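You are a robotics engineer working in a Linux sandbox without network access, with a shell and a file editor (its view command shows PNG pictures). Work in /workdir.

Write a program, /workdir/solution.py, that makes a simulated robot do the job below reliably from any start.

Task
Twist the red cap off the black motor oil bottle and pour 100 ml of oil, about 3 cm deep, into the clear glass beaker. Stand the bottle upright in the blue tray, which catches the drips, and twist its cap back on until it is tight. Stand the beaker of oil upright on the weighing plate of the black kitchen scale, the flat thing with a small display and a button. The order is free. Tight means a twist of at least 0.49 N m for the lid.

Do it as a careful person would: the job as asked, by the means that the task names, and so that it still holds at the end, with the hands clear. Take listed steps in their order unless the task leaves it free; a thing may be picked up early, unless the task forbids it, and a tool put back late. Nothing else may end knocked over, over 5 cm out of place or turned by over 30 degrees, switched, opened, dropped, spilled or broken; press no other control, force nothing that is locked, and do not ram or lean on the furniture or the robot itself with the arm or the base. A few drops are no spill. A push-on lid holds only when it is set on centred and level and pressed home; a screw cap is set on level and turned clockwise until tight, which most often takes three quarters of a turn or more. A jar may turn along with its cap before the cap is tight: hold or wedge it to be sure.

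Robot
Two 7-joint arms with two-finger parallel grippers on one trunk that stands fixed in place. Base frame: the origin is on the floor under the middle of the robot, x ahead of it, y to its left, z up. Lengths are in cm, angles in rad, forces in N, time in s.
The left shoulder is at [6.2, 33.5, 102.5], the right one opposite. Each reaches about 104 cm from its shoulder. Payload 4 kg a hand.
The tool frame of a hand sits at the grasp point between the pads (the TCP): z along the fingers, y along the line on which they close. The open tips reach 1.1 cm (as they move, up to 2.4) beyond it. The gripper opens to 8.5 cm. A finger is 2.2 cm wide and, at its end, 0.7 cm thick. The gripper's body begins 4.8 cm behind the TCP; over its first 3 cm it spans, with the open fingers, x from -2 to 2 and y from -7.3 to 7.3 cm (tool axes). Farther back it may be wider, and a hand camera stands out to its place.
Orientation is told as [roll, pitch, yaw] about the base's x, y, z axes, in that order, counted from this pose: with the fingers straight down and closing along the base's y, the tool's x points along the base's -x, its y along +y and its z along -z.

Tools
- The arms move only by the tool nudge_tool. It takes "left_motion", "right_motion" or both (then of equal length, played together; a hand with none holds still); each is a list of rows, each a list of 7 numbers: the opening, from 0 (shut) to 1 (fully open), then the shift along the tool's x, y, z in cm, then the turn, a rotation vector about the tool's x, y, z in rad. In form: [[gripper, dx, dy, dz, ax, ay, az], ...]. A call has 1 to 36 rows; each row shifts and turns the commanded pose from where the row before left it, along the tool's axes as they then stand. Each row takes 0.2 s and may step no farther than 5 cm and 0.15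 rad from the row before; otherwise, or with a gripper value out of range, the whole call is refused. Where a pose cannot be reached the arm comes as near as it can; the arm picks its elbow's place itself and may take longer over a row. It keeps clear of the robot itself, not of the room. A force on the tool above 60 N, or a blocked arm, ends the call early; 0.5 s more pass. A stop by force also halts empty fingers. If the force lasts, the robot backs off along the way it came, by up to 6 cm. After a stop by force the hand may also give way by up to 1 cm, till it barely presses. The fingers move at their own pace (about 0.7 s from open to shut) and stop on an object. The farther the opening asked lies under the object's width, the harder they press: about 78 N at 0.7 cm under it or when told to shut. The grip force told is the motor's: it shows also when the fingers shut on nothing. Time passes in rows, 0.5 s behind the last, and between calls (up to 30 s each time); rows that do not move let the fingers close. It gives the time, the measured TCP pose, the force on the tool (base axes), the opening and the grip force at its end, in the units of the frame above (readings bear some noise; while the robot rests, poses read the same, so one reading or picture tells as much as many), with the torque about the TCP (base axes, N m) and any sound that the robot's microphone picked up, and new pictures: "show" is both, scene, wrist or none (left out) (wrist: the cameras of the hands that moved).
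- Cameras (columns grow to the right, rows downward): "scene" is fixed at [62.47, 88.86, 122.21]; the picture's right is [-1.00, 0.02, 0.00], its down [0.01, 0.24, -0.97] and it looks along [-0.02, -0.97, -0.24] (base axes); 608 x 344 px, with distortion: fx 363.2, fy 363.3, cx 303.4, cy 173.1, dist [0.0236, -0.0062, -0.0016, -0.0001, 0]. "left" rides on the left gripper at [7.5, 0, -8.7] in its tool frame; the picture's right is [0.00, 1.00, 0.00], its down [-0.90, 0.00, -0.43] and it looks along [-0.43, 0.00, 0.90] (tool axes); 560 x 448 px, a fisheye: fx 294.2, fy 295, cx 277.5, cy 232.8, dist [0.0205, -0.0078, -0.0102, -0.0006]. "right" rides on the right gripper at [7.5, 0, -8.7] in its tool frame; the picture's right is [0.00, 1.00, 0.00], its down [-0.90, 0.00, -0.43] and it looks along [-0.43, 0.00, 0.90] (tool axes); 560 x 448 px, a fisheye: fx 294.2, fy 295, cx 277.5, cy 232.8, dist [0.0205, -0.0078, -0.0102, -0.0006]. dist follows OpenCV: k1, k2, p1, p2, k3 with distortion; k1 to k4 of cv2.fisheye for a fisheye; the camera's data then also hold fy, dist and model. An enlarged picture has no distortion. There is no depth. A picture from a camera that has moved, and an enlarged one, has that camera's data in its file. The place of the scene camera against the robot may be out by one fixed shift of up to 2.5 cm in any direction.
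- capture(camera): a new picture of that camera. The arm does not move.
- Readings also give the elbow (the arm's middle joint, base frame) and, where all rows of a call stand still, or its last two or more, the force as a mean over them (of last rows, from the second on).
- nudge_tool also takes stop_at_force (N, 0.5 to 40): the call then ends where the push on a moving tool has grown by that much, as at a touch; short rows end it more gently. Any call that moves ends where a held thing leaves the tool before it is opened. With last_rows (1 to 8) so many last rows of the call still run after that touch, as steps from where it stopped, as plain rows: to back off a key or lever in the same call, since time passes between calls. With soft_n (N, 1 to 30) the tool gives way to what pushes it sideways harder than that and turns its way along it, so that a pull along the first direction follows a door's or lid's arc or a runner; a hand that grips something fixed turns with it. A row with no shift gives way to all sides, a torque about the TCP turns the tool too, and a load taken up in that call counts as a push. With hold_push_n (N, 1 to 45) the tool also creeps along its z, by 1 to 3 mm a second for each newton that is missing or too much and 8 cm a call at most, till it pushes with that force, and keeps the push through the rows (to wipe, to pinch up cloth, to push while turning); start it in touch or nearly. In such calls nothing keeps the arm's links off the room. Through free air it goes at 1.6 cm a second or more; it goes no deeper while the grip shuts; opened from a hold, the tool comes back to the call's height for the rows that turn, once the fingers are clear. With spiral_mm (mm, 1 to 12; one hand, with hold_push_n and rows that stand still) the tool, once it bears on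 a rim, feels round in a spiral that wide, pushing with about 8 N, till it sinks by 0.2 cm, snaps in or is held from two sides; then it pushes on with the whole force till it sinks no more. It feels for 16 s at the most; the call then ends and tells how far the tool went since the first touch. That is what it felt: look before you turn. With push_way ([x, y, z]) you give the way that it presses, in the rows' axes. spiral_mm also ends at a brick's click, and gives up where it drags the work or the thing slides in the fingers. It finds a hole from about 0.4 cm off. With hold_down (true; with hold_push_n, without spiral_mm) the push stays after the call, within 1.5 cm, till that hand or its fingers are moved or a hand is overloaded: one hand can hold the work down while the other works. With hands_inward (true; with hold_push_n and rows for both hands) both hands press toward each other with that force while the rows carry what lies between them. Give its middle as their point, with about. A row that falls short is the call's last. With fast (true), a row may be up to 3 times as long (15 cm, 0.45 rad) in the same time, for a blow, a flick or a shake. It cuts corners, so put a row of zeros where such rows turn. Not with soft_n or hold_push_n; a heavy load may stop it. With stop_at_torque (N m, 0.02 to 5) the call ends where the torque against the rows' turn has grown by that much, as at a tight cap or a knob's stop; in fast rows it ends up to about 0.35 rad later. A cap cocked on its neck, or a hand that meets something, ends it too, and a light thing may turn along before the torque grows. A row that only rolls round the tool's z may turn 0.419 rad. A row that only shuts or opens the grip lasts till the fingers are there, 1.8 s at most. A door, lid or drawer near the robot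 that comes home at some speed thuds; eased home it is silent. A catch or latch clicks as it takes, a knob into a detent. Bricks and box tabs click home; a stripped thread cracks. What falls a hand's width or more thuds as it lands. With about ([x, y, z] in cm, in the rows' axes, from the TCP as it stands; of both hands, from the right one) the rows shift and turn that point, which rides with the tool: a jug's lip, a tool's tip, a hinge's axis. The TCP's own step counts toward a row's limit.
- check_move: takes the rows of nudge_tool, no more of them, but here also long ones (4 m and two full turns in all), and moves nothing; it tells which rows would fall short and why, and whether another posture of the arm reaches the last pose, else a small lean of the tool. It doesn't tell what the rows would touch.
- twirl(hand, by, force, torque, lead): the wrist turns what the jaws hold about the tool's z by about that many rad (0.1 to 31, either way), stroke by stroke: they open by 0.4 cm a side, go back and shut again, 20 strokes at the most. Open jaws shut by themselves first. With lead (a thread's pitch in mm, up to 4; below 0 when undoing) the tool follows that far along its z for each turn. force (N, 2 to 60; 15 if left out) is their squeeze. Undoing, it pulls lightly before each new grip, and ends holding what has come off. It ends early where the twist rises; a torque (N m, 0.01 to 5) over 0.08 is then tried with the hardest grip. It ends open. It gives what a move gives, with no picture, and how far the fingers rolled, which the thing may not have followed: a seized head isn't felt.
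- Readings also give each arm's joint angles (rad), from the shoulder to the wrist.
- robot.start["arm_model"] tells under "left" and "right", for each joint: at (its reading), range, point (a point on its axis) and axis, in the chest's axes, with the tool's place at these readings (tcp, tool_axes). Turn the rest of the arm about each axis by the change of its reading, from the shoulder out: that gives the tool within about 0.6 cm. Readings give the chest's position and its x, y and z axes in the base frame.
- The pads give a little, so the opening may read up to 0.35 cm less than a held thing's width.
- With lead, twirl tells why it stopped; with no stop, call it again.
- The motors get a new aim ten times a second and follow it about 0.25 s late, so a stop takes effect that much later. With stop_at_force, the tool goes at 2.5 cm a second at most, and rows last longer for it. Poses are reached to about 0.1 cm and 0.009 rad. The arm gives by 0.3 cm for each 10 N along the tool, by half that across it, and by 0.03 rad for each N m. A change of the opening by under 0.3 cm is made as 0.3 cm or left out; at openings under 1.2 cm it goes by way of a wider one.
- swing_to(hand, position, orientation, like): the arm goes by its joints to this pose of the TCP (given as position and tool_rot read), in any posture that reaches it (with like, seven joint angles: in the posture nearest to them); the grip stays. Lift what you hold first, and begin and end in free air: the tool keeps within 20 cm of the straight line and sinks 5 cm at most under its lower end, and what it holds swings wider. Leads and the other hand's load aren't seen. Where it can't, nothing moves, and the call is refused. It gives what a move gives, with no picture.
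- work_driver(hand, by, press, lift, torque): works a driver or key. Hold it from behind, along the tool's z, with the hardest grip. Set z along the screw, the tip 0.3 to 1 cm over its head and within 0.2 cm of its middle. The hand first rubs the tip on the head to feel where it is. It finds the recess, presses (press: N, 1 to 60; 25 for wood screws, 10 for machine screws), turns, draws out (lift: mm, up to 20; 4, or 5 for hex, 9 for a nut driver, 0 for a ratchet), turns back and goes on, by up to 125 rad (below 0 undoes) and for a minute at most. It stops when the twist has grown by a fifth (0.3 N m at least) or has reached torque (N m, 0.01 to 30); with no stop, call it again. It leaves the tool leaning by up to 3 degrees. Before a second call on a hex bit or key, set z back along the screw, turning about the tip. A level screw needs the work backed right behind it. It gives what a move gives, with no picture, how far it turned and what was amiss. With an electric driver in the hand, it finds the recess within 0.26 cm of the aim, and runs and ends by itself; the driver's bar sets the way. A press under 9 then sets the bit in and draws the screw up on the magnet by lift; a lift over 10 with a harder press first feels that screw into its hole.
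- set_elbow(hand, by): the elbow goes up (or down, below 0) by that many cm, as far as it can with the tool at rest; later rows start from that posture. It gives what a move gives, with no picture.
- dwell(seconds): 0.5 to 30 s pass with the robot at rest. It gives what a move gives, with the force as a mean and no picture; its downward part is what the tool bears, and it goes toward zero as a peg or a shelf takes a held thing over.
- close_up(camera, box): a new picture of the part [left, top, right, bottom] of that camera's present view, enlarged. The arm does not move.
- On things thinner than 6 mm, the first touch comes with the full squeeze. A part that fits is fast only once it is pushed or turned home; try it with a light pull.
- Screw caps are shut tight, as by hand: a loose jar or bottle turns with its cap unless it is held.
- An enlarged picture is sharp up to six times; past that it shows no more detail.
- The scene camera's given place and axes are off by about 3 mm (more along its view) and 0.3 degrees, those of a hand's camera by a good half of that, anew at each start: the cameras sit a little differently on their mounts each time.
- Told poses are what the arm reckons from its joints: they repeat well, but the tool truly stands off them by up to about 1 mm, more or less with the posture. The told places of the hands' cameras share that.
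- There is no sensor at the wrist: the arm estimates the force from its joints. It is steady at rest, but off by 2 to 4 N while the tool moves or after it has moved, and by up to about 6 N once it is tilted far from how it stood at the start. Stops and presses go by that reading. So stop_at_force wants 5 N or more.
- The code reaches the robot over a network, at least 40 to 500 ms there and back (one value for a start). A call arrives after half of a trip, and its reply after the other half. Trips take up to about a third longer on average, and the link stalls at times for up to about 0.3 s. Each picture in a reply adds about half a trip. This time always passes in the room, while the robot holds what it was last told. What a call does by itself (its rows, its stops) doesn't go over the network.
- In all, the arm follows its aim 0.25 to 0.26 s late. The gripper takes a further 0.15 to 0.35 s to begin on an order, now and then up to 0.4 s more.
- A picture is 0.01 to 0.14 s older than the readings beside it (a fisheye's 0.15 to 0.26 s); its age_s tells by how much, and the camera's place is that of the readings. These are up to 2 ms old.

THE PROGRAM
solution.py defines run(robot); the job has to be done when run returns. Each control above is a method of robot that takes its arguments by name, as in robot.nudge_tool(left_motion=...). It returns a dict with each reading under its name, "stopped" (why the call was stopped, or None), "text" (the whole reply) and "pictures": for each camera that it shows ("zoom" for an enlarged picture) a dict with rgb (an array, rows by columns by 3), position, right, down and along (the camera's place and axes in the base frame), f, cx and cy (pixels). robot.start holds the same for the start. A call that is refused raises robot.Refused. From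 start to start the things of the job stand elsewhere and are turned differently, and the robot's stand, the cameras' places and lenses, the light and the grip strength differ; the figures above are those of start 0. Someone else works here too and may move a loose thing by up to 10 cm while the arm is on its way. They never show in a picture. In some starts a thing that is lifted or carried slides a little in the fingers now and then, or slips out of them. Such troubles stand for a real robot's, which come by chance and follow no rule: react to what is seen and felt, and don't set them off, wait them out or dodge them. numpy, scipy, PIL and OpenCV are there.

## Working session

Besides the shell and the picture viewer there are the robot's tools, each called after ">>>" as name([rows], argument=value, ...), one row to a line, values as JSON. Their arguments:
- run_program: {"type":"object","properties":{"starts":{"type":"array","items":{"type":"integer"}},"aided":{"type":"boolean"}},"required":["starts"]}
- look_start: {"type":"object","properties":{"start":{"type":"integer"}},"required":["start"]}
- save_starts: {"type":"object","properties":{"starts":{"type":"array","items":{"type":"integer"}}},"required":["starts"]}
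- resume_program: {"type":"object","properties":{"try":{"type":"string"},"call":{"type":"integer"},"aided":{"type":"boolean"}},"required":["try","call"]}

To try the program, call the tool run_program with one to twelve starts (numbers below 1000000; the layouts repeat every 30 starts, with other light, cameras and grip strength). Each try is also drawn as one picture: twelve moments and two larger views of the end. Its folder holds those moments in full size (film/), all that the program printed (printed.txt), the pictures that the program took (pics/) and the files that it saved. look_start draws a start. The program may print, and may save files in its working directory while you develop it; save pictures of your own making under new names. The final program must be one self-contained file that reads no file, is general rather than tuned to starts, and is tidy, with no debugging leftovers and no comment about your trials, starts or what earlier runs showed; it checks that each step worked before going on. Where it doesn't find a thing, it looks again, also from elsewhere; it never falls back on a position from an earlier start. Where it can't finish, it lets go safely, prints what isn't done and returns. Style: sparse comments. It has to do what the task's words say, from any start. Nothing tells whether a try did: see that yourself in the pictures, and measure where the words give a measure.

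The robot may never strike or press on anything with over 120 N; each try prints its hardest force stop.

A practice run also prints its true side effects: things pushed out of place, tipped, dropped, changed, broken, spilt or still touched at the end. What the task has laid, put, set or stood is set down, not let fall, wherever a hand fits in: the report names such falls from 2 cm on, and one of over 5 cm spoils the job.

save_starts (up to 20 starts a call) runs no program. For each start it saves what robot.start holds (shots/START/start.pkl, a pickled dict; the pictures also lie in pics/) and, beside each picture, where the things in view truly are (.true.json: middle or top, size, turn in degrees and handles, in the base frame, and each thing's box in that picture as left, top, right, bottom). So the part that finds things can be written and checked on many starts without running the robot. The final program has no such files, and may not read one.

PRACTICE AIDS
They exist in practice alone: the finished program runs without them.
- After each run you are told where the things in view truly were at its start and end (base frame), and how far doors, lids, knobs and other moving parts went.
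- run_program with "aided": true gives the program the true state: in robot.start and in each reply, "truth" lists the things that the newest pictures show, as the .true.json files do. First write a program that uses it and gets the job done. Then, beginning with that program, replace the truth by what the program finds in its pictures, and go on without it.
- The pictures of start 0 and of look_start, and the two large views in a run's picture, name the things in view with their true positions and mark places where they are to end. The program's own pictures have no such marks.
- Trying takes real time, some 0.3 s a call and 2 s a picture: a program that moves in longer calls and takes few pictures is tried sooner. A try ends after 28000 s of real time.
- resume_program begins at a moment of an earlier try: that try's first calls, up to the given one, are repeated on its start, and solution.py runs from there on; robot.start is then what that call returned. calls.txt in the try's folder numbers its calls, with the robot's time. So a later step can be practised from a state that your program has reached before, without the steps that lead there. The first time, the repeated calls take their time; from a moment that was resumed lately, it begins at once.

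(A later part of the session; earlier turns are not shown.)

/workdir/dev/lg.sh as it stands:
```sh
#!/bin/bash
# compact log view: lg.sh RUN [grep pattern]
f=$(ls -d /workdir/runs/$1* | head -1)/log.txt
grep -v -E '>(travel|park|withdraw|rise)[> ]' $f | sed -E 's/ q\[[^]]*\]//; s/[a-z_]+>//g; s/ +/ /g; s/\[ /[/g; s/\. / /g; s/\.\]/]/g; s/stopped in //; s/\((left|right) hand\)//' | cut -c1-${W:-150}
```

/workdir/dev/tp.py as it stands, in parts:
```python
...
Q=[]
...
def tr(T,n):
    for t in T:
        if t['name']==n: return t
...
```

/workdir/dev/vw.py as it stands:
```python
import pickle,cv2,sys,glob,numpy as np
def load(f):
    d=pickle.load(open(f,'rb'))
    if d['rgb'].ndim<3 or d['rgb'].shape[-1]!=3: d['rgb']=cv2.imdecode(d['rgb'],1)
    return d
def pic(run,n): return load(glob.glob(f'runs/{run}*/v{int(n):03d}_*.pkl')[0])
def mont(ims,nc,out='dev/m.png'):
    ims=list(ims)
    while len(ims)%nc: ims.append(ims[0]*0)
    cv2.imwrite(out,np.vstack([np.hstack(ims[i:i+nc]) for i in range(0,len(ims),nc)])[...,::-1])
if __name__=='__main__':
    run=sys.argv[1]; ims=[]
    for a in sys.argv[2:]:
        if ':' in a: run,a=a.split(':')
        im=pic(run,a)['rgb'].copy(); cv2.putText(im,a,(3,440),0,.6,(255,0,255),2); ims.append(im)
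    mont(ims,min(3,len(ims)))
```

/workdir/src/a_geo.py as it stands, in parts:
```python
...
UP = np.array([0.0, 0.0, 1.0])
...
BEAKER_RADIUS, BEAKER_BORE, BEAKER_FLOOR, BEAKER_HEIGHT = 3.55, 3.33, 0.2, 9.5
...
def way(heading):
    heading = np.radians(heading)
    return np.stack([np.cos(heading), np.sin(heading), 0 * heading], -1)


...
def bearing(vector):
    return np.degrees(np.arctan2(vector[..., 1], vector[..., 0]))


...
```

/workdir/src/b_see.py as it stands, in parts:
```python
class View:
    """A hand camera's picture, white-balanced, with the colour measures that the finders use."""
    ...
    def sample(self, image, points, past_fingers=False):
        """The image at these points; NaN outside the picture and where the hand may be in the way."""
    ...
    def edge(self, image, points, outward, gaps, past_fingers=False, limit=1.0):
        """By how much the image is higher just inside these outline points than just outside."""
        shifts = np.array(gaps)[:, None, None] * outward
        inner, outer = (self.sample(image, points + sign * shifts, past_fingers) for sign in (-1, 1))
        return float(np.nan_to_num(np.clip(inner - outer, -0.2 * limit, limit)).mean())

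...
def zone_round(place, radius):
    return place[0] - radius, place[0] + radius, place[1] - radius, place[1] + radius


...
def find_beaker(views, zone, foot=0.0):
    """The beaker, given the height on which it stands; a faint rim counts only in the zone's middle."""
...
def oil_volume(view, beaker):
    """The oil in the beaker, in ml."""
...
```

```bash
cd /workdir && W=175 dev/lg.sh 017 | sed -n '/lay_cap_aside/,$p' | head -5; W=175 dev/lg.sh 017 > /tmp/l.txt; grep -n "watch_beaker" /tmp/l.txt | head -2; sed -n '/watch_beaker/,$p' /tmp/l.txt | grep -v "look left pour" | head -230
```

```text
#72 look left lay_cap_aside
 find cap [80.16 0.1 ] yaw 0 err [0.26 -0.1 ]
 pour_heading 25.0
#76 look left watch_beaker
 find beaker [60.25 7.8 ] yaw 0 err [0.05 0.1 ]
83:#76 look left watch_beaker
#76 look left watch_beaker
 find beaker [60.25 7.8 ] yaw 0 err [0.05 0.1 ]
#77 look right bottle_in_hand bottle tool[-0.44 0.05 2.1 ] tilt 0 yaw -120.0
 bottle_in_hand hold [-2.04 0.07 12.09] err [0.13 -0.02 0.03] tilt 0.3
#78 t=157.9 R carry n15 p[62.7 -2.27 97.99] w5.76 F[1 2 -10] T[-0.2 -0.06 -0.36]
#79 look right bottle_in_hand bottle tool[-0.46 -0.07 2.1 ] tilt 0 yaw -154.0
 bottle_in_hand hold [-1.9 -0.01 12.12] err [-0.01 -0.06 0.02] tilt 0.1
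#80 t=160.7 R tilt_bottle n9 p[61.32 0.82 100.23] w5.76 F[0 1 -12] T[0.1 -0.39 -0.41]
#81 look right bottle_in_hand bottle tool[-0.53 0.01 2.07] tilt 25 yaw -154.0
 bottle_in_hand hold [-1.96 -0.01 12.11] err [0.1 0.02 0.08] tilt 25.0
 find beaker [60.2 7.75] yaw 0 err [-0 0.05]
#83 t=163.5 R tilt_bottle n8 p[62.34 -1.71 98.48] w5.76 F[1 3 -12] T[0.24 -0.35 -0.69]
#84 look right bottle_in_hand bottle tool[-0.43 -0.03 2.14] tilt 46 yaw -155.0
 bottle_in_hand hold [-1.99 0.02 12.08] err [0.04 -0.05 0.04] tilt 46.1
 find beaker [60.2 7.75] yaw 0 err [-0 0.05]
 oil 0.0
#87 t=165.2 R tilt_bottle n1 p[62.44 -1.92 98.24] w5.76 F[0 2 -12] T[0.27 -0.41 -0.56]
#88 look right bottle_in_hand bottle tool[-0.47 0.02 2.11] tilt 48 yaw -155.0
 bottle_in_hand hold [-1.95 -0.04 12.03] err [0.04 0.06 0.12] tilt 48.3
 oil 0.0
#90 t=166.7 R tilt_bottle n1 p[62.64 -2.1 97.94] w5.76 F[-2 3 -12] T[-0.02 -0.39 -0.68]
#91 look right bottle_in_hand bottle tool[-0.48 0 2.11] tilt 50 yaw -155.0
 bottle_in_hand hold [-1.94 0.02 12 ] err [0.03 -0.02 0.16] tilt 50.2
 oil 0.0
#93 t=168.2 R tilt_bottle n1 p[62.69 -2.25 97.68] w5.76 F[0 3 -12] T[0.09 -0.31 -0.7 ]
#94 look right bottle_in_hand bottle tool[-0.54 -0.05 2.05] tilt 52 yaw -155.0
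 bottle_in_hand hold [-1.9 -0 12.04] err [0.06 -0.04 0.16] tilt 52.2
 oil 0.0
#96 t=169.7 R tilt_bottle n1 p[62.74 -2.39 97.48] w5.76 F[-1 4 -12] T[0.15 -0.18 -0.77]
#97 look right bottle_in_hand bottle tool[-0.52 -0.06 2.2 ] tilt 54 yaw -155.0
 bottle_in_hand hold [-2.01 -0 12.05] err [0.02 -0.06 0.18] tilt 54.2
 oil 0.0
#99 t=171.1 R tilt_bottle n1 p[62.73 -2.63 97.18] w5.76 F[-1 3 -12] T[0.32 -0.39 -0.64]
#100 look right bottle_in_hand bottle tool[-0.51 -0.01 2.09] tilt 56 yaw -155.0
 bottle_in_hand hold [-1.92 0.01 12.06] err [0.03 -0.03 0.12] tilt 56.1
 oil 0.0
#102 t=172.6 R tilt_bottle n1 p[62.9 -2.61 96.83] w5.76 F[-2 3 -13] T[0.15 -0.48 -0.67]
#103 look right bottle_in_hand bottle tool[-0.5 0.01 2.11] tilt 58 yaw -155.0
 bottle_in_hand hold [-1.9 0.06 12.05] err [-0 -0.05 0.13] tilt 58.0
 oil 0.0
#105 t=174.1 R tilt_bottle n1 p[62.95 -2.76 96.52] w5.76 F[-1 3 -10] T[0.05 -0.12 -0.57]
#106 look right bottle_in_hand bottle tool[-0.55 0.01 2.14] tilt 60 yaw -155.0
 bottle_in_hand hold [-1.89 0.04 12.05] err [-0.03 -0.02 0.18] tilt 60.0
 oil 0.0
#108 t=175.5 R tilt_bottle n1 p[63.05 -2.8 96.22] w5.76 F[-0 2 -10] T[0.12 -0.06 -0.26]
#109 look right bottle_in_hand bottle tool[-0.5 -0.06 2.05] tilt 62 yaw -155.0
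 bottle_in_hand hold [-1.86 0.02 12.03] err [0.01 -0.08 0.13] tilt 62.1
 oil 0.0
#111 t=177.0 R tilt_bottle n1 p[63.12 -2.94 95.87] w5.76 F[-1 3 -10] T[0.11 -0.04 -0.55]
#112 look right bottle_in_hand bottle tool[-0.53 -0.02 2.07] tilt 64 yaw -155.0
 bottle_in_hand hold [-2.31 -0.05 12.05] err [0.45 0.03 0.15] tilt 64.1
 oil 0.0
#114 t=178.5 R tilt_bottle n1 p[62.72 -3.27 95.59] w5.76 F[1 4 -10] T[0.21 -0.05 -0.79]
#115 look right bottle_in_hand bottle tool[-0.49 0.02 2.16] tilt 66 yaw -155.0
 bottle_in_hand hold [-1.89 0.03 12.07] err [-0.07 -0.02 0.11] tilt 66.0
 oil 0.0
#117 t=179.9 R tilt_bottle n1 p[63.14 -3.12 95.18] w5.76 F[0 2 -10] T[0.1 -0.06 -0.5 ]
#118 look right bottle_in_hand bottle tool[-0.52 -0 2.13] tilt 68 yaw -155.0
 bottle_in_hand hold [-2.03 -0.01 12.06] err [0.11 0.01 0.15] tilt 68.4
 oil 0.0
#120 t=181.6 R tilt_bottle n1 p[63.05 -3.28 95.28] w5.76 F[-0 4 -11] T[0.22 -0.18 -0.85]
#121 look right bottle_in_hand bottle tool[-0.46 -0.06 2.13] tilt 70 yaw -155.0
 bottle_in_hand hold [-1.89 0.01 12.02] err [-0.05 -0.07 0.13] tilt 70.2
 oil 0.0
#123 t=183.2 R tilt_bottle n1 p[63.21 -3.23 95.46] w5.76 F[-1 3 -11] T[0.04 -0.07 -0.71]
#124 look right bottle_in_hand bottle tool[-0.47 0.03 2.05] tilt 72 yaw -155.0
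 bottle_in_hand hold [-2.01 0.08 12.03] err [0.15 -0.05 0.11] tilt 72.3
 oil 0.0
#126 t=184.7 R tilt_bottle n1 p[63.12 -3.37 95.7 ] w5.76 F[-0 2 -12] T[0.11 -0.33 -0.48]
#127 look right bottle_in_hand bottle tool[-0.55 -0.01 2.13] tilt 74 yaw -155.0
 bottle_in_hand hold [-2.01 0.04 12.04] err [0.09 -0.05 0.19] tilt 74.0
 oil 0.0
#129 t=186.2 R tilt_bottle n1 p[63.17 -3.35 95.97] w5.76 F[1 2 -12] T[0.19 -0.32 -0.48]
#130 look right bottle_in_hand bottle tool[-0.56 -0.02 2.08] tilt 76 yaw -155.0
 bottle_in_hand hold [-2 0.05 12.06] err [0.14 -0.07 0.16] tilt 76.3
 oil 0.0
#132 t=187.7 R tilt_bottle n1 p[63.12 -3.42 96.26] w5.76 F[2 2 -11] T[0.24 -0.15 -0.51]
#133 look right bottle_in_hand bottle tool[-0.49 -0.05 2.14] tilt 78 yaw -155.0
 bottle_in_hand hold [-1.94 0.04 12.06] err [-0.01 -0.09 0.12] tilt 78.0
 oil 7.165616283537365
#135 t=189.2 R tilt_bottle n1 p[63.24 -3.3 96.23] w5.76 F[-0 4 -12] T[0.24 -0.29 -0.86]
#136 look right bottle_in_hand bottle tool[-0.5 -0.04 2.12] tilt 78 yaw -155.0
 bottle_in_hand hold [-1.94 0.06 12.06] err [0.03 -0.09 0.13] tilt 78.4
 oil 14.973943434197519
#138 t=190.7 R tilt_bottle n1 p[63.23 -3.44 96.29] w5.76 F[-0 3 -13] T[0.22 -0.45 -0.81]
#139 look right bottle_in_hand bottle tool[-0.46 -0.01 2.13] tilt 78 yaw -155.0
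 bottle_in_hand hold [-1.99 0.02 12.02] err [0.05 -0.02 0.12] tilt 78.5
 oil 27.749888589093
#141 t=192.1 R tilt_bottle n1 p[63.14 -3.41 96.22] w5.76 F[-0 2 -11] T[0.25 -0.26 -0.57]
#142 look right bottle_in_hand bottle tool[-0.49 -0.03 2.12] tilt 78 yaw -155.0
 bottle_in_hand hold [-1.98 0.03 12.03] err [0.06 -0.06 0.14] tilt 78.5
 oil 34.394033919629756
#144 t=193.6 R tilt_bottle n1 p[63.16 -3.4 96.25] w5.76 F[0 2 -11] T[0.24 -0.23 -0.54]
#145 look right bottle_in_hand bottle tool[-0.5 -0.06 2.1 ] tilt 78 yaw -155.0
 bottle_in_hand hold [-1.97 0.04 12.04] err [0.08 -0.1 0.14] tilt 78.5
 oil 38.66242443496114
#147 t=195.1 R tilt_bottle n1 p[63.18 -3.4 96.39] w5.76 F[-0 3 -9] T[0.19 0.01 -0.91]
#148 look right bottle_in_hand bottle tool[-0.5 0.01 2.17] tilt 79 yaw -155.0
 bottle_in_hand hold [-1.97 0.04 12.05] err [0 -0.03 0.15] tilt 79.1
 oil 47.12664346265895
#150 t=196.5 R tilt_bottle n1 p[63.2 -3.4 96.35] w5.76 F[-0 3 -9] T[0.21 0.02 -0.89]
#151 look right bottle_in_hand bottle tool[-0.51 -0.06 2.16] tilt 79 yaw -155.0
 bottle_in_hand hold [-1.98 0.04 12.04] err [0.03 -0.09 0.16] tilt 79.1
 oil 54.85064191264755
#153 t=198.0 R tilt_bottle n1 p[63.22 -3.4 96.4 ] w5.76 F[0 4 -8] T[0.27 0 -0.87]
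#154 look right bottle_in_hand bottle tool[-0.62 -0.11 2.12] tilt 79 yaw -155.0
 bottle_in_hand hold [-1.96 -0.02 12.1 ] err [0.07 -0.09 0.19] tilt 79.5
 oil 63.21368314599375
#156 t=199.5 R tilt_bottle n1 p[63.22 -3.31 96.41] w5.76 F[1 4 -10] T[0.23 -0.29 -0.82]
#157 look right bottle_in_hand bottle tool[-0.49 -0.04 2.14] tilt 79 yaw -155.0
 bottle_in_hand hold [-1.93 0.06 12.03] err [-0.01 -0.09 0.15] tilt 79.4
 oil 70.55500504491233
#159 t=201.0 R tilt_bottle n1 p[63.24 -3.44 96.36] w5.76 F[-0 5 -11] T[0.23 -0.33 -0.88]
#160 look right bottle_in_hand bottle tool[-0.56 -0.07 2.11] tilt 79 yaw -155.0
 bottle_in_hand hold [-1.93 0.02 12.05] err [0.04 -0.1 0.19] tilt 79.4
 oil 76.32446312102664
#162 t=202.5 R tilt_bottle n1 p[63.23 -3.42 96.37] w5.76 F[0 5 -11] T[0.22 -0.33 -0.93]
#163 look right bottle_in_hand bottle tool[-0.57 0.02 2.11] tilt 79 yaw -155.0
 bottle_in_hand hold [-1.92 0.02 12.05] err [0.03 -0.01 0.19] tilt 79.4
 oil 80.13890890039123
#165 t=204.0 R tilt_bottle n1 p[63.23 -3.42 96.37] w5.76 F[-0 5 -10] T[0.24 -0.32 -0.89]
#166 look right bottle_in_hand bottle tool[-0.57 0.02 2.11] tilt 79 yaw -155.0
 bottle_in_hand hold [-1.92 0.02 12.05] err [0.03 -0 0.19] tilt 79.4
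 oil 82.4083362074019
#168 t=205.5 R tilt_bottle n1 p[63.25 -3.42 96.41] w5.76 F[0 5 -11] T[0.26 -0.48 -0.92]
#169 look right bottle_in_hand bottle tool[-0.57 -0.02 2.09] tilt 79 yaw -155.0
 bottle_in_hand hold [-1.93 0.02 12.04] err [0.05 -0.04 0.2 ] tilt 79.6
 oil 84.54682205495739
#171 t=207.0 R tilt_bottle n1 p[63.26 -3.41 96.45] w5.76 F[0 4 -12] T[0.27 -0.45 -0.84]
#172 look right bottle_in_hand bottle tool[-0.58 -0.06 2.08] tilt 80 yaw -155.0
 bottle_in_hand hold [-1.95 0.04 12.04] err [0.09 -0.1 0.21] tilt 79.8
 oil 88.09203802859815
#174 t=208.5 R tilt_bottle n1 p[63.26 -3.41 96.45] w5.76 F[-0 4 -12] T[0.29 -0.46 -0.82]
#175 look right bottle_in_hand bottle tool[-0.58 -0.07 2.08] tilt 80 yaw -155.0
 bottle_in_hand hold [-1.91 0.04 12.05] err [0.05 -0.11 0.21] tilt 79.8
 oil 93.25099857220407
#177 t=210.0 R tilt_bottle n1 p[63.26 -3.41 96.45] w5.76 F[0 4 -12] T[0.28 -0.47 -0.78]
#178 look right bottle_in_hand bottle tool[-0.58 -0.07 2.08] tilt 80 yaw -155.0
 bottle_in_hand hold [-1.91 0.05 12.04] err [0.05 -0.11 0.21] tilt 79.8
 oil 95.91339235928304
#180 t=211.5 R tilt_bottle n1 p[63.26 -3.41 96.45] w5.76 F[0 4 -11] T[0.27 -0.45 -0.8 ]
#181 look right bottle_in_hand bottle tool[-0.58 -0.07 2.08] tilt 80 yaw -155.0
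 bottle_in_hand hold [-1.9 0.05 12.04] err [0.04 -0.12 0.21] tilt 79.8
 oil 98.15402434839625
#183 t=213.5 R tilt_bottle n3 p[63.15 -3.09 95.23] w5.76 F[1 2 -10] T[0.34 -0.13 -0.49]
#184 look right bottle_in_hand bottle tool[-0.57 -0.03 2.12] tilt 68 yaw -155.0
 bottle_in_hand hold [-1.89 0.04 12.08] err [-0.01 -0.07 0.17] tilt 68.1
 oil 91.25331902840999
#187 t=218.7 R tilt_bottle n4 p[63.23 -3.33 96.35] w5.76 F[-1 3 -10] T[0.31 -0.22 -0.63]
#188 look right bottle_in_hand bottle tool[-0.48 -0.07 2.13] tilt 79 yaw -155.0
 bottle_in_hand hold [-1.95 0.04 12.03] err [0.01 -0.11 0.13] tilt 79.5
 oil 101.68040495242737
#190 t=220.6 R tilt_bottle n3 p[63.14 -3.11 95.24] w5.76 F[0 1 -10] T[0.26 -0.34 -0.27]
#191 look right bottle_in_hand bottle tool[-0.5 0.03 2.03] tilt 67 yaw -155.0
 bottle_in_hand hold [-1.98 0.04 12.07] err [0.15 -0.01 0.09] tilt 67.6
 oil 92.17240108434275
#194 t=225.9 R tilt_bottle n4 p[63.24 -3.35 96.32] w5.76 F[1 3 -12] T[0.21 -0.43 -0.51]
#195 look right bottle_in_hand bottle tool[-0.55 -0.02 2.11] tilt 79 yaw -155.0
 bottle_in_hand hold [-1.93 0.05 12.06] err [0.04 -0.07 0.16] tilt 78.9
 oil 92.39132133072482
#197 t=227.4 R tilt_bottle n1 p[63.27 -3.37 96.39] w5.76 F[2 3 -10] T[0.23 -0.26 -0.56]
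#198 look right bottle_in_hand bottle tool[-0.51 -0 2.08] tilt 79 yaw -155.0
 bottle_in_hand hold [-1.9 0.06 12.04] err [0.02 -0.06 0.15] tilt 79.2
 oil 91.94395263956501
#200 t=228.9 R tilt_bottle n1 p[63.28 -3.34 96.44] w5.76 F[-1 3 -10] T[0.19 -0.2 -0.76]
#201 look right bottle_in_hand bottle tool[-0.55 -0.07 2.07] tilt 80 yaw -155.0
 bottle_in_hand hold [-1.96 0.02 12.05] err [0.1 -0.09 0.17] tilt 79.9
 oil 104.42626010372284
#203 t=230.8 R tilt_bottle n3 p[63.11 -3.14 95.21] w5.76 F[-0 2 -8] T[0.17 0.02 -0.6 ]
#204 look right bottle_in_hand bottle tool[-0.51 -0.03 2.07] tilt 67 yaw -155.0
 bottle_in_hand hold [-1.93 0.04 12.04] err [0.06 -0.07 0.13] tilt 67.7
 oil 95.95085756271493
#207 t=236.8 R tilt_bottle n7 p[62.19 -1.04 99.12] w5.76 F[0 3 -11] T[0.25 -0.45 -0.42]
#208 look right bottle_in_hand bottle tool[-0.43 0.01 2.1 ] tilt 40 yaw -155.0
 bottle_in_hand hold [-1.93 0.03 12.07] err [0.01 -0.02 0.04] tilt 40.2
#209 t=240.2 R tilt_bottle n11 p[62.71 -2.31 98.1 ] w5.76 F[0 3 -10] T[-0.11 -0.21 -0.33]
#210 look right bottle_in_hand bottle tool[-0.48 -0.03 2.07] tilt 0 yaw -154.0
 bottle_in_hand hold [-1.93 0.03 12.12] err [0.06 -0.06 0.03] tilt 0.5
#211 look right bottle_in_hand bottle tool[-0.48 -0.03 2.07] tilt 0 yaw -154.0
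 bottle_in_hand hold [-1.93 0.04 12.09] err [0.06 -0.07 0.06] tilt 0.5
#212 t=244.7 R carry n14 p[59.92 -7.63 98.08] w5.76 F[1 2 -11] T[0.29 -0.1 -0.28]
#213 look right bottle_in_hand bottle tool[-0.36 -0.04 2.14] tilt 1 yaw -120.0
 bottle_in_hand hold [-2.08 0.05 12.13] err [0.1 -0.09 -0.08] tilt 0.6
#214 t=247.0 R touch n10 p[59.88 -7.62 97.1 ] w5.76 F[-3 3 -7] T[0.25 -0.25 -0.77] STOP row 6 : the force on the tool changed by as much as was asked; the commanded pose now l
#215 t=248.2 R open n1 p[59.88 -7.62 97.12] w7.48 F[-1 3 -3] T[0.15 -0.19 -0.5 ]
#216 t=250.1 R open n1 p[59.84 -7.62 97.11] w5.76 F[-2 4 -4] T[0.34 -0.21 -0.5 ]
#220 look left approach
 find cap [80.2 0.26] yaw 0 err [0.3 0.06]
#221 t=257.4 L move n1 p[76.62 3.25 93.38] w6.56 F[-1 1 -0] T[-0.16 -0.21 0.11]
#222 t=262.9 L touch n24 p[79.76 0.68 87.64] w6.56 F[-0 3 -1] T[-0.52 -0.05 -0.17]
#223 t=265.0 L open n1 p[79.74 0.73 87.7 ] w4.00 F[0 3 -1] T[-0.44 -0.21 -0.06]
#224 look right bottle_in_hand bottle tool[-0.37 -0.04 2.18] tilt 0 yaw -120.0
 bottle_in_hand hold [-2.15 0.06 12.18] err [0.13 -0.1 -0.11] tilt 0.6
#228 look right bottle_in_hand bottle tool[-0.47 -0.04 2.21] tilt 0 yaw -120.0
 bottle_in_hand hold [-2.19 0.07 12.18] err [0.18 -0.11 -0 ] tilt 0.6
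#229 look left cap_in_hand cap tool[-0.34 -0.06 1.53] tilt 4 yaw -175.0
 cap_in_hand [61.13 -5.18 110.92] err [0.03 0.02 -0.18]
#230 t=273.8 L move n2 p[60.71 -5.41 111.11] w3.96 F[1 1 -1] T[-0.19 0 -0.17]
#231 look right bottle_in_hand bottle tool[-0.37 -0.04 2.18] tilt 0 yaw -120.0
 bottle_in_hand hold [-2.19 0.07 12.17] err [0.17 -0.11 -0.1 ] tilt 0.6
#232 look left cap_in_hand cap tool[-0.29 -0.05 1.51] tilt 4 yaw -175.0
 cap_in_hand [61.32 -5.2 109.6 ] err [0.02 -0 -0.1 ]
#233 t=275.3 L move n1 p[60.73 -5.42 111.13] w3.96 F[0 1 -1] T[-0.15 -0.02 -0.15]
#234 t=277.5 L touch n14 p[60.68 -5.36 109.97] w3.96 F[-0 2 0] T[-0.2 0.05 -0.01] STOP row 8 : the force on the tool changed by as much as was asked; the commanded pose now li
#235 t=294.7 L recap n2 p[60.59 -5.4 109.97] w3.96 F[3 5 8] T[0.01 0.24 -0.22] the left tool went since the first touch: [-0.09, -0.06, 0.0]
#236 look left cap_in_hand cap tool[-0.33 -0.03 1.57] tilt 4 yaw -175.0
 cap_in_hand [61.16 -5.22 108.42] err [-0.04 -0.02 -0.08]
#237 t=301.6 L stroke n22 p[60.72 -4.98 109.82] w3.96 F[-5 2 8] T[0.04 -0.41 -0.02]
#238 t=303.3 L open n1 p[60.7 -5 109.8] w6.53 F[-1 -0 -0] T[-0.13 -0.37 0.1 ]
#239 t=307.6 L move n18 p[60.73 -5.32 109.16] w6.53 F[2 0 -1] T[-0.01 0.13 0.11]
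#240 look left cap_in_hand cap tool[-1.2 -0.32 1.06] tilt 40 yaw 81.0
 cap_in_hand [60.56 -5.18 107.97] err [0.26 -0.08 0.37]
#241 t=308.7 L move n1 p[59.92 -5.4 109.56] w6.53 F[1 1 -1] T[-0.04 -0.02 -0.09]
#242 t=310.9 L open n1 p[59.9 -4.87 110.12] w2.60 F[-0 4 1] T[0.03 0.1 -0.05] STOP row 1 : the held thing left the tool; the commanded pose is now the measured one
#243 t=313.6 L open n1 p[59.83 -4.74 110.21] w8.52 F[2 1 -1] T[-0.14 0.17 -0.1 ] heard: thud
Traceback (most recent call last):
 File "solution.py", line 1120, in run
 try: _run(spy)
 ~~~~^^^^^
 File "solution.py", line 1061, in run
 step()
 ~~~~^^
 File "solution.py", line 1009, in recap
 middle = self.grip_cap(middle, start)
 File "solution.py", line 859, in grip_cap
 arm.grip(2 * CAP_RADIUS)
 ~~~~~~~~^^^^^^^^^^^^^^^^
 File "solution.py", line 515, in grip
 raise Failed(f"the {self.side} hand shut on {width:.1f} cm instead of {expected:.1f} cm")
<.Failed: the left hand shut on 2.6 cm instead of 3.8 cm
```

```bash
cd /workdir && python3 - <<'E'
import sys; sys.path.insert(0,'dev')
from vw import *
import glob
for f in sorted(glob.glob('runs/017_start0/v*.pkl')):
    n=int(f.split('/v')[1][:3])
    if n in range(30,72) or n>210:
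        d=load(f); T={t['name']:t for t in d['truth']}
        print(n,d['where'][-40:],[ (k[:5],T[k]['centre'],T[k].get('top'),T[k]['tilt']) for k in ('motor oil bottle','lid') if k in d['fresh']])
print(T['motor oil bottle'])
E
python3 dev/vw.py 017 229 231 232 236 240 228; W=175 dev/lg.sh 017 | sed -n '40,82p'
```

```text
34 uncap>approach [('motor', [61.0, -6.3, 96.1], None, 0), ('lid', [61.0, -6.3, 106.5], None, 0)]
37 uncap>cap_in_hand [('motor', [61.0, -6.4, 96.1], None, 0), ('lid', [61.0, -6.4, 106.5], None, 0)]
39 uncap>cap_in_hand [('motor', [61.0, -6.4, 96.1], None, 0), ('lid', [61.0, -6.4, 106.5], None, 0)]
40 uncap>cap_in_hand [('motor', [61.0, -6.4, 96.1], None, 0), ('lid', [61.0, -6.4, 106.5], None, 0)]
41 uncap>bottle_in_hand [('motor', [61.0, -6.4, 96.1], None, 0), ('lid', [61.0, -6.4, 106.5], None, 0)]
44 uncap>grip_cap>cap_in_hand [('motor', [61.0, -6.4, 96.1], None, 0), ('lid', [61.0, -6.4, 106.5], None, 0)]
50 uncap>grip_cap>cap_in_hand [('motor', [61.0, -6.4, 96.1], None, 0), ('lid', [61.0, -6.4, 106.7], None, 0)]
56 uncap>grip_cap>cap_in_hand [('motor', [61.0, -6.4, 96.1], None, 0), ('lid', [61.0, -6.4, 106.8], None, 0)]
61 uncap>cap_in_hand [('motor', [61.0, -6.4, 96.1], None, 0), ('lid', [61.1, -6.4, 109.8], None, 0)]
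62 uncap>bottle_in_hand [('motor', [61.0, -6.4, 96.1], None, 0), ('lid', [61.1, -6.4, 109.8], None, 0)]
66 lay_cap_aside>cap_in_hand [('motor', [61.0, -6.4, 96.1], None, 0), ('lid', [80.0, 0.2, 88.6], None, 0)]
211 r>carry_open_bottle>carry>bottle_in_hand [('motor', [64.4, -1.5, 97.1], None, 0), ('lid', [79.9, 0.2, 86.3], None, 6)]
213 r>carry_open_bottle>carry>bottle_in_hand [('motor', [60.9, -5.9, 97.2], None, 1), ('lid', [79.9, 0.2, 86.3], None, 6)]
220 recap>approach [('motor', [60.9, -5.9, 96.2], None, 0), ('lid', [79.9, 0.2, 86.3], None, 6)]
224 recap>bottle_in_hand [('motor', [60.9, -5.9, 96.2], None, 0), ('lid', [80.2, 0.4, 86.3], None, 5)]
228 recap>bottle_in_hand [('motor', [60.9, -5.9, 96.1], None, 0), ('lid', [61.1, -5.2, 111.1], None, 4)]
229 recap>cap_in_hand [('motor', [60.9, -5.9, 96.2], None, 0), ('lid', [61.1, -5.2, 111.1], None, 4)]
231 recap>bottle_in_hand [('motor', [60.9, -5.9, 96.2], None, 0), ('lid', [61.3, -5.2, 109.7], None, 4)]
232 recap>cap_in_hand [('motor', [60.9, -5.9, 96.2], None, 0), ('lid', [61.3, -5.2, 109.7], None, 4)]
236 recap>cap_in_hand [('motor', [60.8, -6.0, 96.2], None, 0), ('lid', [61.2, -5.2, 108.5], None, 4)]
240 recap>grip_cap>cap_in_hand [('motor', [60.9, -5.9, 96.2], None, 0), ('lid', [60.3, -5.1, 107.6], None, 40)]
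{'name': 'motor oil bottle', 'centre': [60.9, -5.9, 96.2], 'size': [11.7, 5.8, 22.3], 'yaw': -120.0, 'tilt': 0, 'foot_top_z': [85.0, 107.3]}
#38 t=90.1 L move n18 p[61.1 -5.51 107.97] w6.53 F[-2 -0 -0] T[-0.01 -0.46 0.26]
#39 look left cap_in_hand cap tool[-0.11 0.09 1.72] tilt 0 yaw -120.0
 cap_in_hand [61.17 -6.51 106.7 ] err [0.17 -0.11 0.2 ]
#40 look left cap_in_hand cap tool[-0.11 0.09 1.72] tilt 0 yaw -120.0
 cap_in_hand [61.02 -6.33 106.56] err [0.02 0.07 0.06]
#41 look right bottle_in_hand bottle tool[-0.46 -0.02 2.12] tilt 0 yaw -120.0
 bottle_in_hand hold [-1.44 0.11 13.19] err [-0.48 -0.13 -1.05] tilt 0.2
#42 t=91.8 L open n1 p[61.13 -5.46 107.96] w6.53 F[-2 -0 -0] T[-0.05 -0.49 0.21]
#43 t=92.7 L move n1 p[60.99 -5.69 108.08] w6.53 F[-2 0 -0] T[-0.09 -0.36 0.14]
#44 look left cap_in_hand cap tool[-0.32 -0.01 1.7 ] tilt 0 yaw -120.0
 cap_in_hand [61.04 -6.36 106.55] err [0.04 0.04 0.05]
#45 t=93.7 L move n1 p[61.07 -5.68 108.04] w6.53 F[-2 1 -0] T[-0.19 -0.44 0.21]
#46 t=95.3 L open n1 p[60.99 -5.72 108.02] w3.93 F[-3 1 -0] T[-0.34 -0.46 0.09]
#47 t=100.3 L stroke n22 p[60.4 -6.61 108.14] w3.93 F[-3 0 -1] T[-0.15 0.3 -0.1 ]
#48 t=101.6 L open n1 p[60.56 -6.51 108.15] w6.48 F[2 1 -0] T[-0.06 0.35 -0.07]
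#49 t=105.8 L move n18 p[61.02 -5.71 107.97] w6.48 F[-0 1 -0] T[-0.3 -0.18 0.06]
#50 look left cap_in_hand cap tool[-0.16 0.02 1.44] tilt 0 yaw -15.0
 cap_in_hand [61.03 -6.37 106.63] err [0.03 0.03 -0.07]
#51 t=106.8 L move n1 p[60.99 -5.71 108.05] w6.48 F[-0 1 -0] T[-0.25 -0.26 -0.01]
#52 t=109.0 L open n1 p[61.01 -5.72 108.09] w3.93 F[-3 2 0] T[-0.21 -0.34 -0.1 ]
#53 t=114.0 L stroke n22 p[60.42 -6.57 108.2 ] w3.93 F[-5 2 0] T[0.05 0.19 -0.1 ]
#54 t=116.2 L open n1 p[60.35 -6.61 108.21] w6.56 F[0 1 1] T[-0.19 0.06 -0.14]
#55 t=120.5 L move n18 p[61.28 -5.67 108.09] w6.56 F[-0 -1 1] T[-0.02 -0.3 0.12]
#56 look left cap_in_hand cap tool[-0.14 0.29 1.47] tilt 0 yaw 90.0
 cap_in_hand [61.01 -6.42 106.79] err [0.01 -0.02 -0.01]
#57 t=121.5 L move n1 p[61.01 -5.82 108.27] w6.56 F[-1 -0 0] T[0.05 -0.4 0.03]
#58 t=123.6 L open n1 p[60.97 -5.82 108.26] w3.93 F[-1 -1 1] T[0.11 -0.36 0.01]
#59 t=128.6 L stroke n22 p[60.47 -6.68 108.35] w3.93 F[-2 1 -1] T[-0.17 0.02 -0.1 ]
#60 t=131.5 L touch n11 p[60.45 -6.6 111.31] w3.93 F[0 1 -1] T[-0.16 -0.12 -0.17]
#61 look left cap_in_hand cap tool[-0.31 -0.03 1.63] tilt 0 yaw -165.0
 cap_in_hand [61.14 -6.35 109.86] err [0.04 0.05 0.06]
#62 look right bottle_in_hand bottle tool[-0.43 -0.04 2.12] tilt 0 yaw -120.0
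 bottle_in_hand hold [-2.06 0.04 12.11] err [0.12 -0.09 0.01] tilt 0.3
 pour_heading 0.0
#66 look left cap_in_hand cap tool[-0.37 -0.07 1.58] tilt 0 yaw 130.0
 cap_in_hand [79.88 0.33 89.4 ] err [-0.12 0.13 0.8 ]
#67 t=140.3 L move n2 p[79.58 0.62 88.51] w3.93 F[-0 1 0] T[-0.17 -0.15 0.01]
#68 t=142.2 L touch n13 p[79.65 0.6 87.82] w3.93 F[-1 3 1] T[-0.47 -0.29 0.01] STOP row 6 : the force on the tool changed by as much as was asked; the commanded pose now lies 
#69 t=143.9 L touch n11 p[79.62 0.59 87.81] w3.93 F[-0 3 0] T[-0.44 -0.23 -0.04] STOP row 5 : the force on the tool changed by as much as was asked; the commanded pose now lie
#70 t=145.1 L open n1 p[79.62 0.59 87.75] w6.56 F[-0 2 -1] T[-0.42 -0.3 -0.01]
#72 look left lay_cap_aside
 find cap [80.16 0.1 ] yaw 0 err [0.26 -0.1 ]
 pour_heading 25.0
```

View /workdir/dev/m.png

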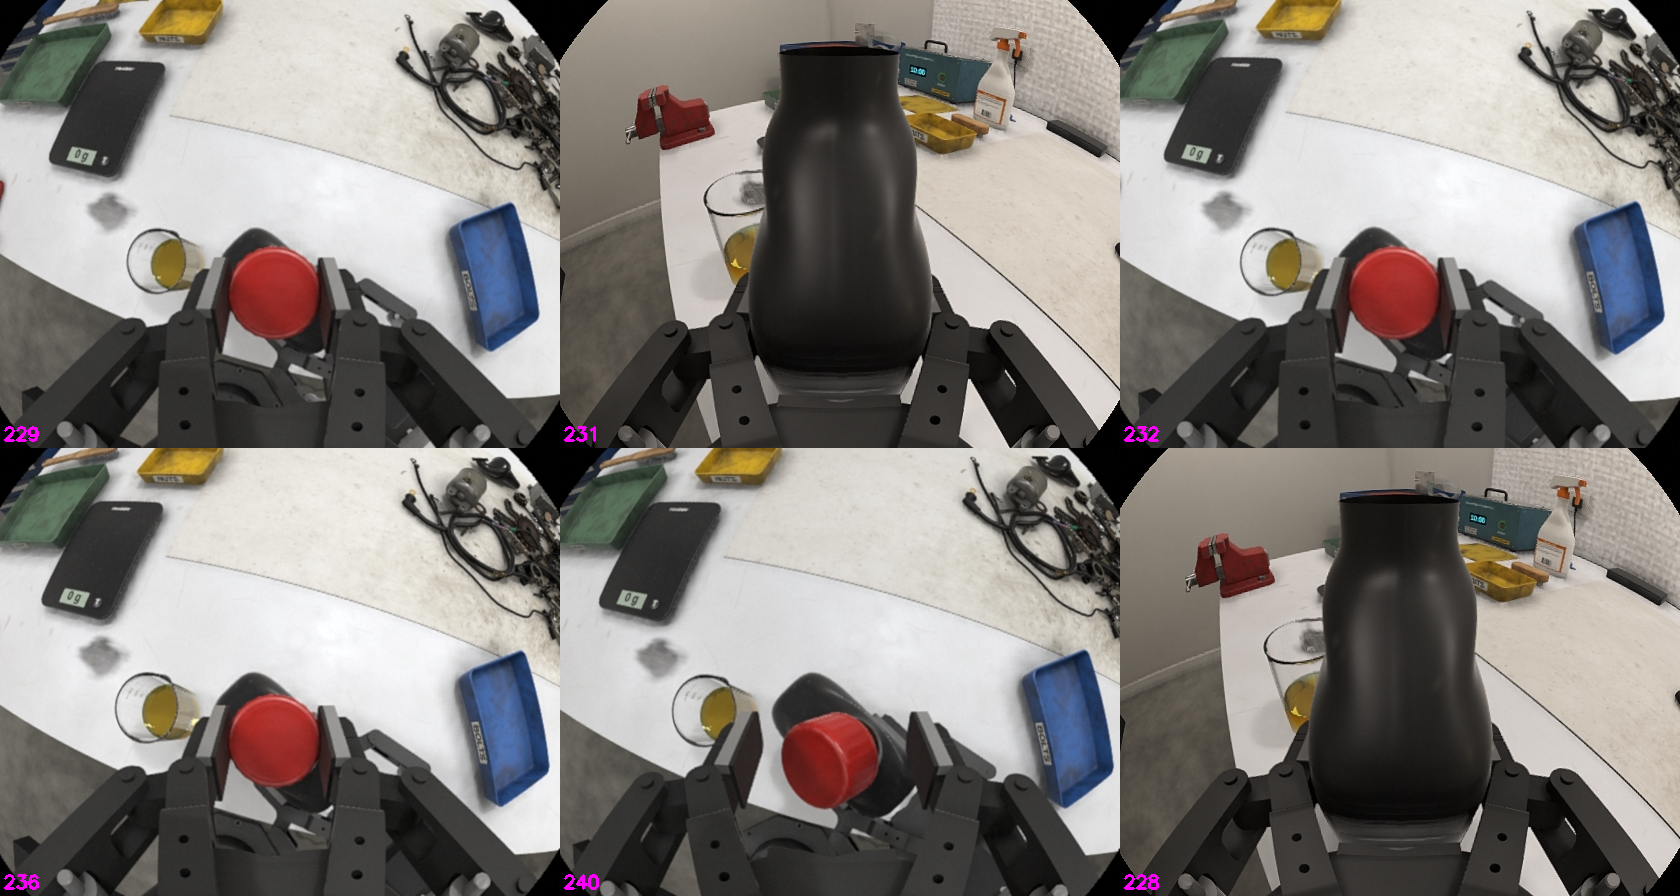

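```bash
cd /workdir && cat dev/tp.py | head -30; cat dev/ov.py; python3 - <<'E'
import sys; sys.path.insert(0,'dev')
from vw import *
ims=[]
for n in (134,146,182,186,189,193,202,206):
    d=pic('017',n); im=cv2.resize(d['rgb'][60:240,190:370],None,fx=2.3,fy=2.3,interpolation=cv2.INTER_CUBIC); cv2.putText(im,str(n),(3,20),0,.6,(255,0,255),2); ims.append(im)
mont(ims,4)
E
```

```text
import pickle,sys,time,glob
src=open('src/a_geo.py').read()+open('src/b_see.py').read()
src=src.replace('    return start + result.x * steps, -result.fun','    Q.append(-result.fun)\n    return start + result.x * steps, -result.fun').replace('    return Thing("beaker", at(spot, foot))','    Q.append(match.max())\n    return Thing("beaker", at(spot, foot))')
Q=[]
exec(src)
np.set_printoptions(precision=2,suppress=True,linewidth=170)
def tr(T,n):
    for t in T:
        if t['name']==n: return t
def err(th,t,per=180,off=0):
    q=f'q{Q[-1]:.2f}'
    if th is None: return 'NONE '+q
    p=th.place+(PLATE_OFFSET*way(th.yaw) if th.kind=='scale' else 0)
    e=p[:2]-np.array(t.get('centre',t.get('top')))[:2]
    return f"{e[0]:5.2f} {e[1]:5.2f} "+(f"{wrap(th.yaw-t['yaw']-off,per):5.1f} " if th.kind not in('beaker','cap') else '')+q
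if __name__=="__main__":
  for s in range(10):
    L,R=[pickle.load(open(f'runs/014_start{s}/{n}.pkl','rb')) for n in('sl','sr')]
    T=L['truth']+R['truth']
    t0=time.time()
    V=[View(L),View(R)]
    e=find_edge(V); Z=(e,)+WORK_ZONE[1:]
    print(s,f'edge {e:.1f}','| bot',err(find_bottle(V,WORK_ZONE),tr(T,'motor oil bottle')),'| bk',err(find_beaker(V,WORK_ZONE),tr(T,'lab beaker')),'| tray',err(find_tray(V,WORK_ZONE),tr(T,'bolt tray')),'| sc',err(find_scale(V,Z),tr(T,'kitchen scale pan'),360,90),f'{time.time()-t0:.1f}s')
    th=[find_bottle(V,WORK_ZONE),find_beaker(V,WORK_ZONE),find_tray(V,WORK_ZONE),find_scale(V,Z)]
    C=find_clutter(V,th,e); im=np.clip(C*25,0,255).astype(np.uint8)[::-1,::-1]
    ims=globals().setdefault('ims',[]); ims.append(cv2.resize(im,None,fx=3,fy=3,interpolation=0))
  cv2.imwrite('dev/m.png',np.vstack([np.hstack(ims[:5]),np.hstack(ims[5:])]))
from tp import *
def draw(im,V,P,col=(0,255,0),s=2):
    u,v=V.project(P)
    for a,b in zip(u.ravel(),v.ravel()): cv2.circle(im,(int((a+.5)*s*4-2),int((b+.5)*s*4-2)),3,col,-1,cv2.LINE_AA,2)
def big(d,s=2): return cv2.resize(d['rgb'],None,fx=s,fy=s,interpolation=cv2.INTER_CUBIC)
if __name__=='__main__':
  out=[]
  for f in ['003_start0/bpre','003_start0/bgrip','012_start0/neck','004_start0/capabove']:
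    d=pickle.load(open(f'runs/{f}.pkl','rb')); V=View(d); t=tr(d['truth'],'motor oil bottle'); print(t)
    im=big(d); c=np.array(t['centre'])-[0,0,11.15]
    for h in [0,7,12,14.5,15.3,16,17,18,19,20,21,22.3]:
        draw(im,V,c+bottle_section(h)@spin(t['yaw']).T)
    out.append(im[0:800,330:790])
  cv2.imwrite('dev/m.png',np.hstack(out)[...,::-1])
```

View /workdir/dev/m.png

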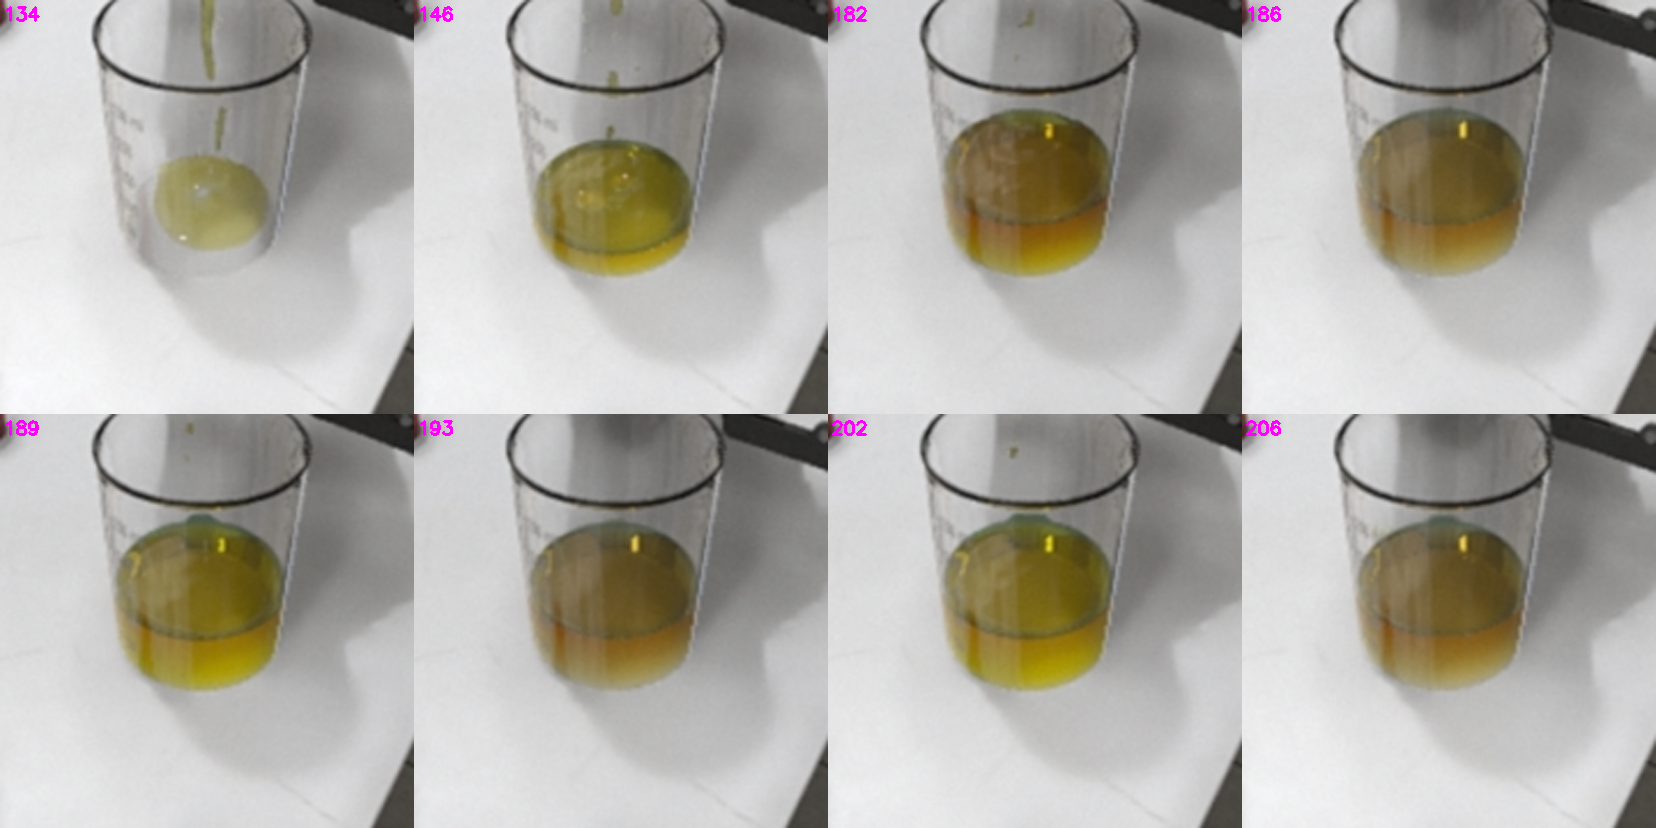

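```bash
cd /workdir && cat > dev/toil.py <<'E'
import sys; sys.path.insert(0,'dev')
from tp import *
from vw import load
def far(view,b):
    out=way(bearing(b.place-view.eye)+np.linspace(-65,65,27))
    hs=np.arange(0,8,0.02)
    s=[view.edge(view.yellow,b.place+BEAKER_BORE*out+h*UP,out,(0.1,0.2,0.3)) for h in hs]
    return hs[np.argmax(s)],max(s)
def front(view,b):
    out=way(bearing(b.place-view.eye)+180+np.linspace(-60,60,25))
    hs=np.arange(0,8,0.02)
    P=b.place+BEAKER_BORE*out+hs[:,None,None]*UP
    a,m,c=(view.sample(view.shade,P+d*UP) for d in(-.3,0,.3))
    s=np.nan_to_num(np.clip((m-np.maximum(a,c))/0.1,-.2,1)).mean(1)
    return hs[np.argmax(s)],max(s)
run=sys.argv[1]; b=None
for f in sorted(glob.glob(f'runs/{run}*/v*_left.pkl')):
    d=load(f)
    if 'pour' not in d['where']: continue
    V=View(d); t=tr(d['truth'],'lab beaker')
    b=find_beaker([V],zone_round(t['centre'],6)); q=Q[-1]
    if b is None: print(f[-12:],'none',q); continue
    print(f[-12:-9],b.place[:2],f'q{q:.2f} old {oil_volume(V,b)/34.84+.2:.2f} far %.2f %.2f'%far(V,b),'front %.2f %.2f'%front(V,b))
E
python3 dev/toil.py 017 | awk 'NR<4 || NR>16'
```

```text
076 [60.25  7.8 ] q0.55 old 0.20 far 0.00 -0.00 front 6.04 0.03
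082 [60.2   7.75] q0.62 old 0.20 far 5.42 0.00 front 7.50 0.06
085 [60.2   7.75] q0.78 old 0.20 far 4.74 0.00 front 7.50 0.04
125 [60.2  7.7] q0.71 old 0.20 far 4.42 0.00 front 7.46 0.05
128 [60.2   7.75] q0.75 old 0.20 far 4.76 0.00 front 7.52 0.05
131 [60.2  7.7] q0.78 old 0.20 far 7.86 0.01 front 7.44 0.05
134 [60.2  7.7] q0.82 old 0.20 far 0.40 0.36 front 7.44 0.06
137 [60.2  7.7] q0.81 old 0.63 far 0.70 0.58 front 7.46 0.04
140 [60.2  7.7] q0.81 old 1.00 far 1.06 0.62 front 7.44 0.05
143 [60.2  7.7] q0.81 old 1.19 far 1.24 0.62 front 1.68 0.28
146 [60.2  7.7] q0.82 old 1.31 far 1.38 0.61 front 1.86 0.25
149 [60.2  7.7] q0.83 old 1.54 far 1.62 0.61 front 2.12 0.32
152 [60.2  7.7] q0.84 old 1.78 far 1.82 0.61 front 2.30 0.28
155 [60.2  7.7] q0.84 old 2.02 far 2.08 0.62 front 2.54 0.27
158 [60.2  7.7] q0.84 old 2.22 far 2.28 0.63 front 2.74 0.30
161 [60.2  7.7] q0.83 old 2.39 far 2.46 0.61 front 2.90 0.25
164 [60.2  7.7] q0.83 old 2.50 far 2.56 0.61 front 3.00 0.31
167 [60.2  7.7] q0.83 old 2.57 far 2.62 0.62 front 3.10 0.33
170 [60.2  7.7] q0.83 old 2.63 far 2.68 0.60 front 3.16 0.27
173 [60.2  7.7] q0.83 old 2.75 far 2.80 0.62 front 3.28 0.27
176 [60.2  7.7] q0.83 old 2.87 far 2.94 0.61 front 3.42 0.29
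179 [60.2  7.7] q0.83 old 2.94 far 3.00 0.59 front 3.46 0.32
182 [60.2  7.7] q0.83 old 3.02 far 3.08 0.62 front 3.52 0.30
186 [60.2   7.75] q0.68 old 2.82 far 3.02 0.43 front 3.70 0.09
189 [60.2  7.7] q0.82 old 3.11 far 3.16 0.61 front 3.52 0.42
193 [60.2  7.7] q0.70 old 2.84 far 3.02 0.43 front 3.72 0.07
196 [60.2  7.7] q0.83 old 2.86 far 3.02 0.44 front 3.72 0.08
199 [60.2  7.7] q0.82 old 2.84 far 3.02 0.44 front 3.72 0.06
202 [60.2  7.7] q0.83 old 3.19 far 3.22 0.59 front 3.58 0.41
206 [60.2   7.75] q0.68 old 2.95 far 3.16 0.42 front 3.84 0.06
```

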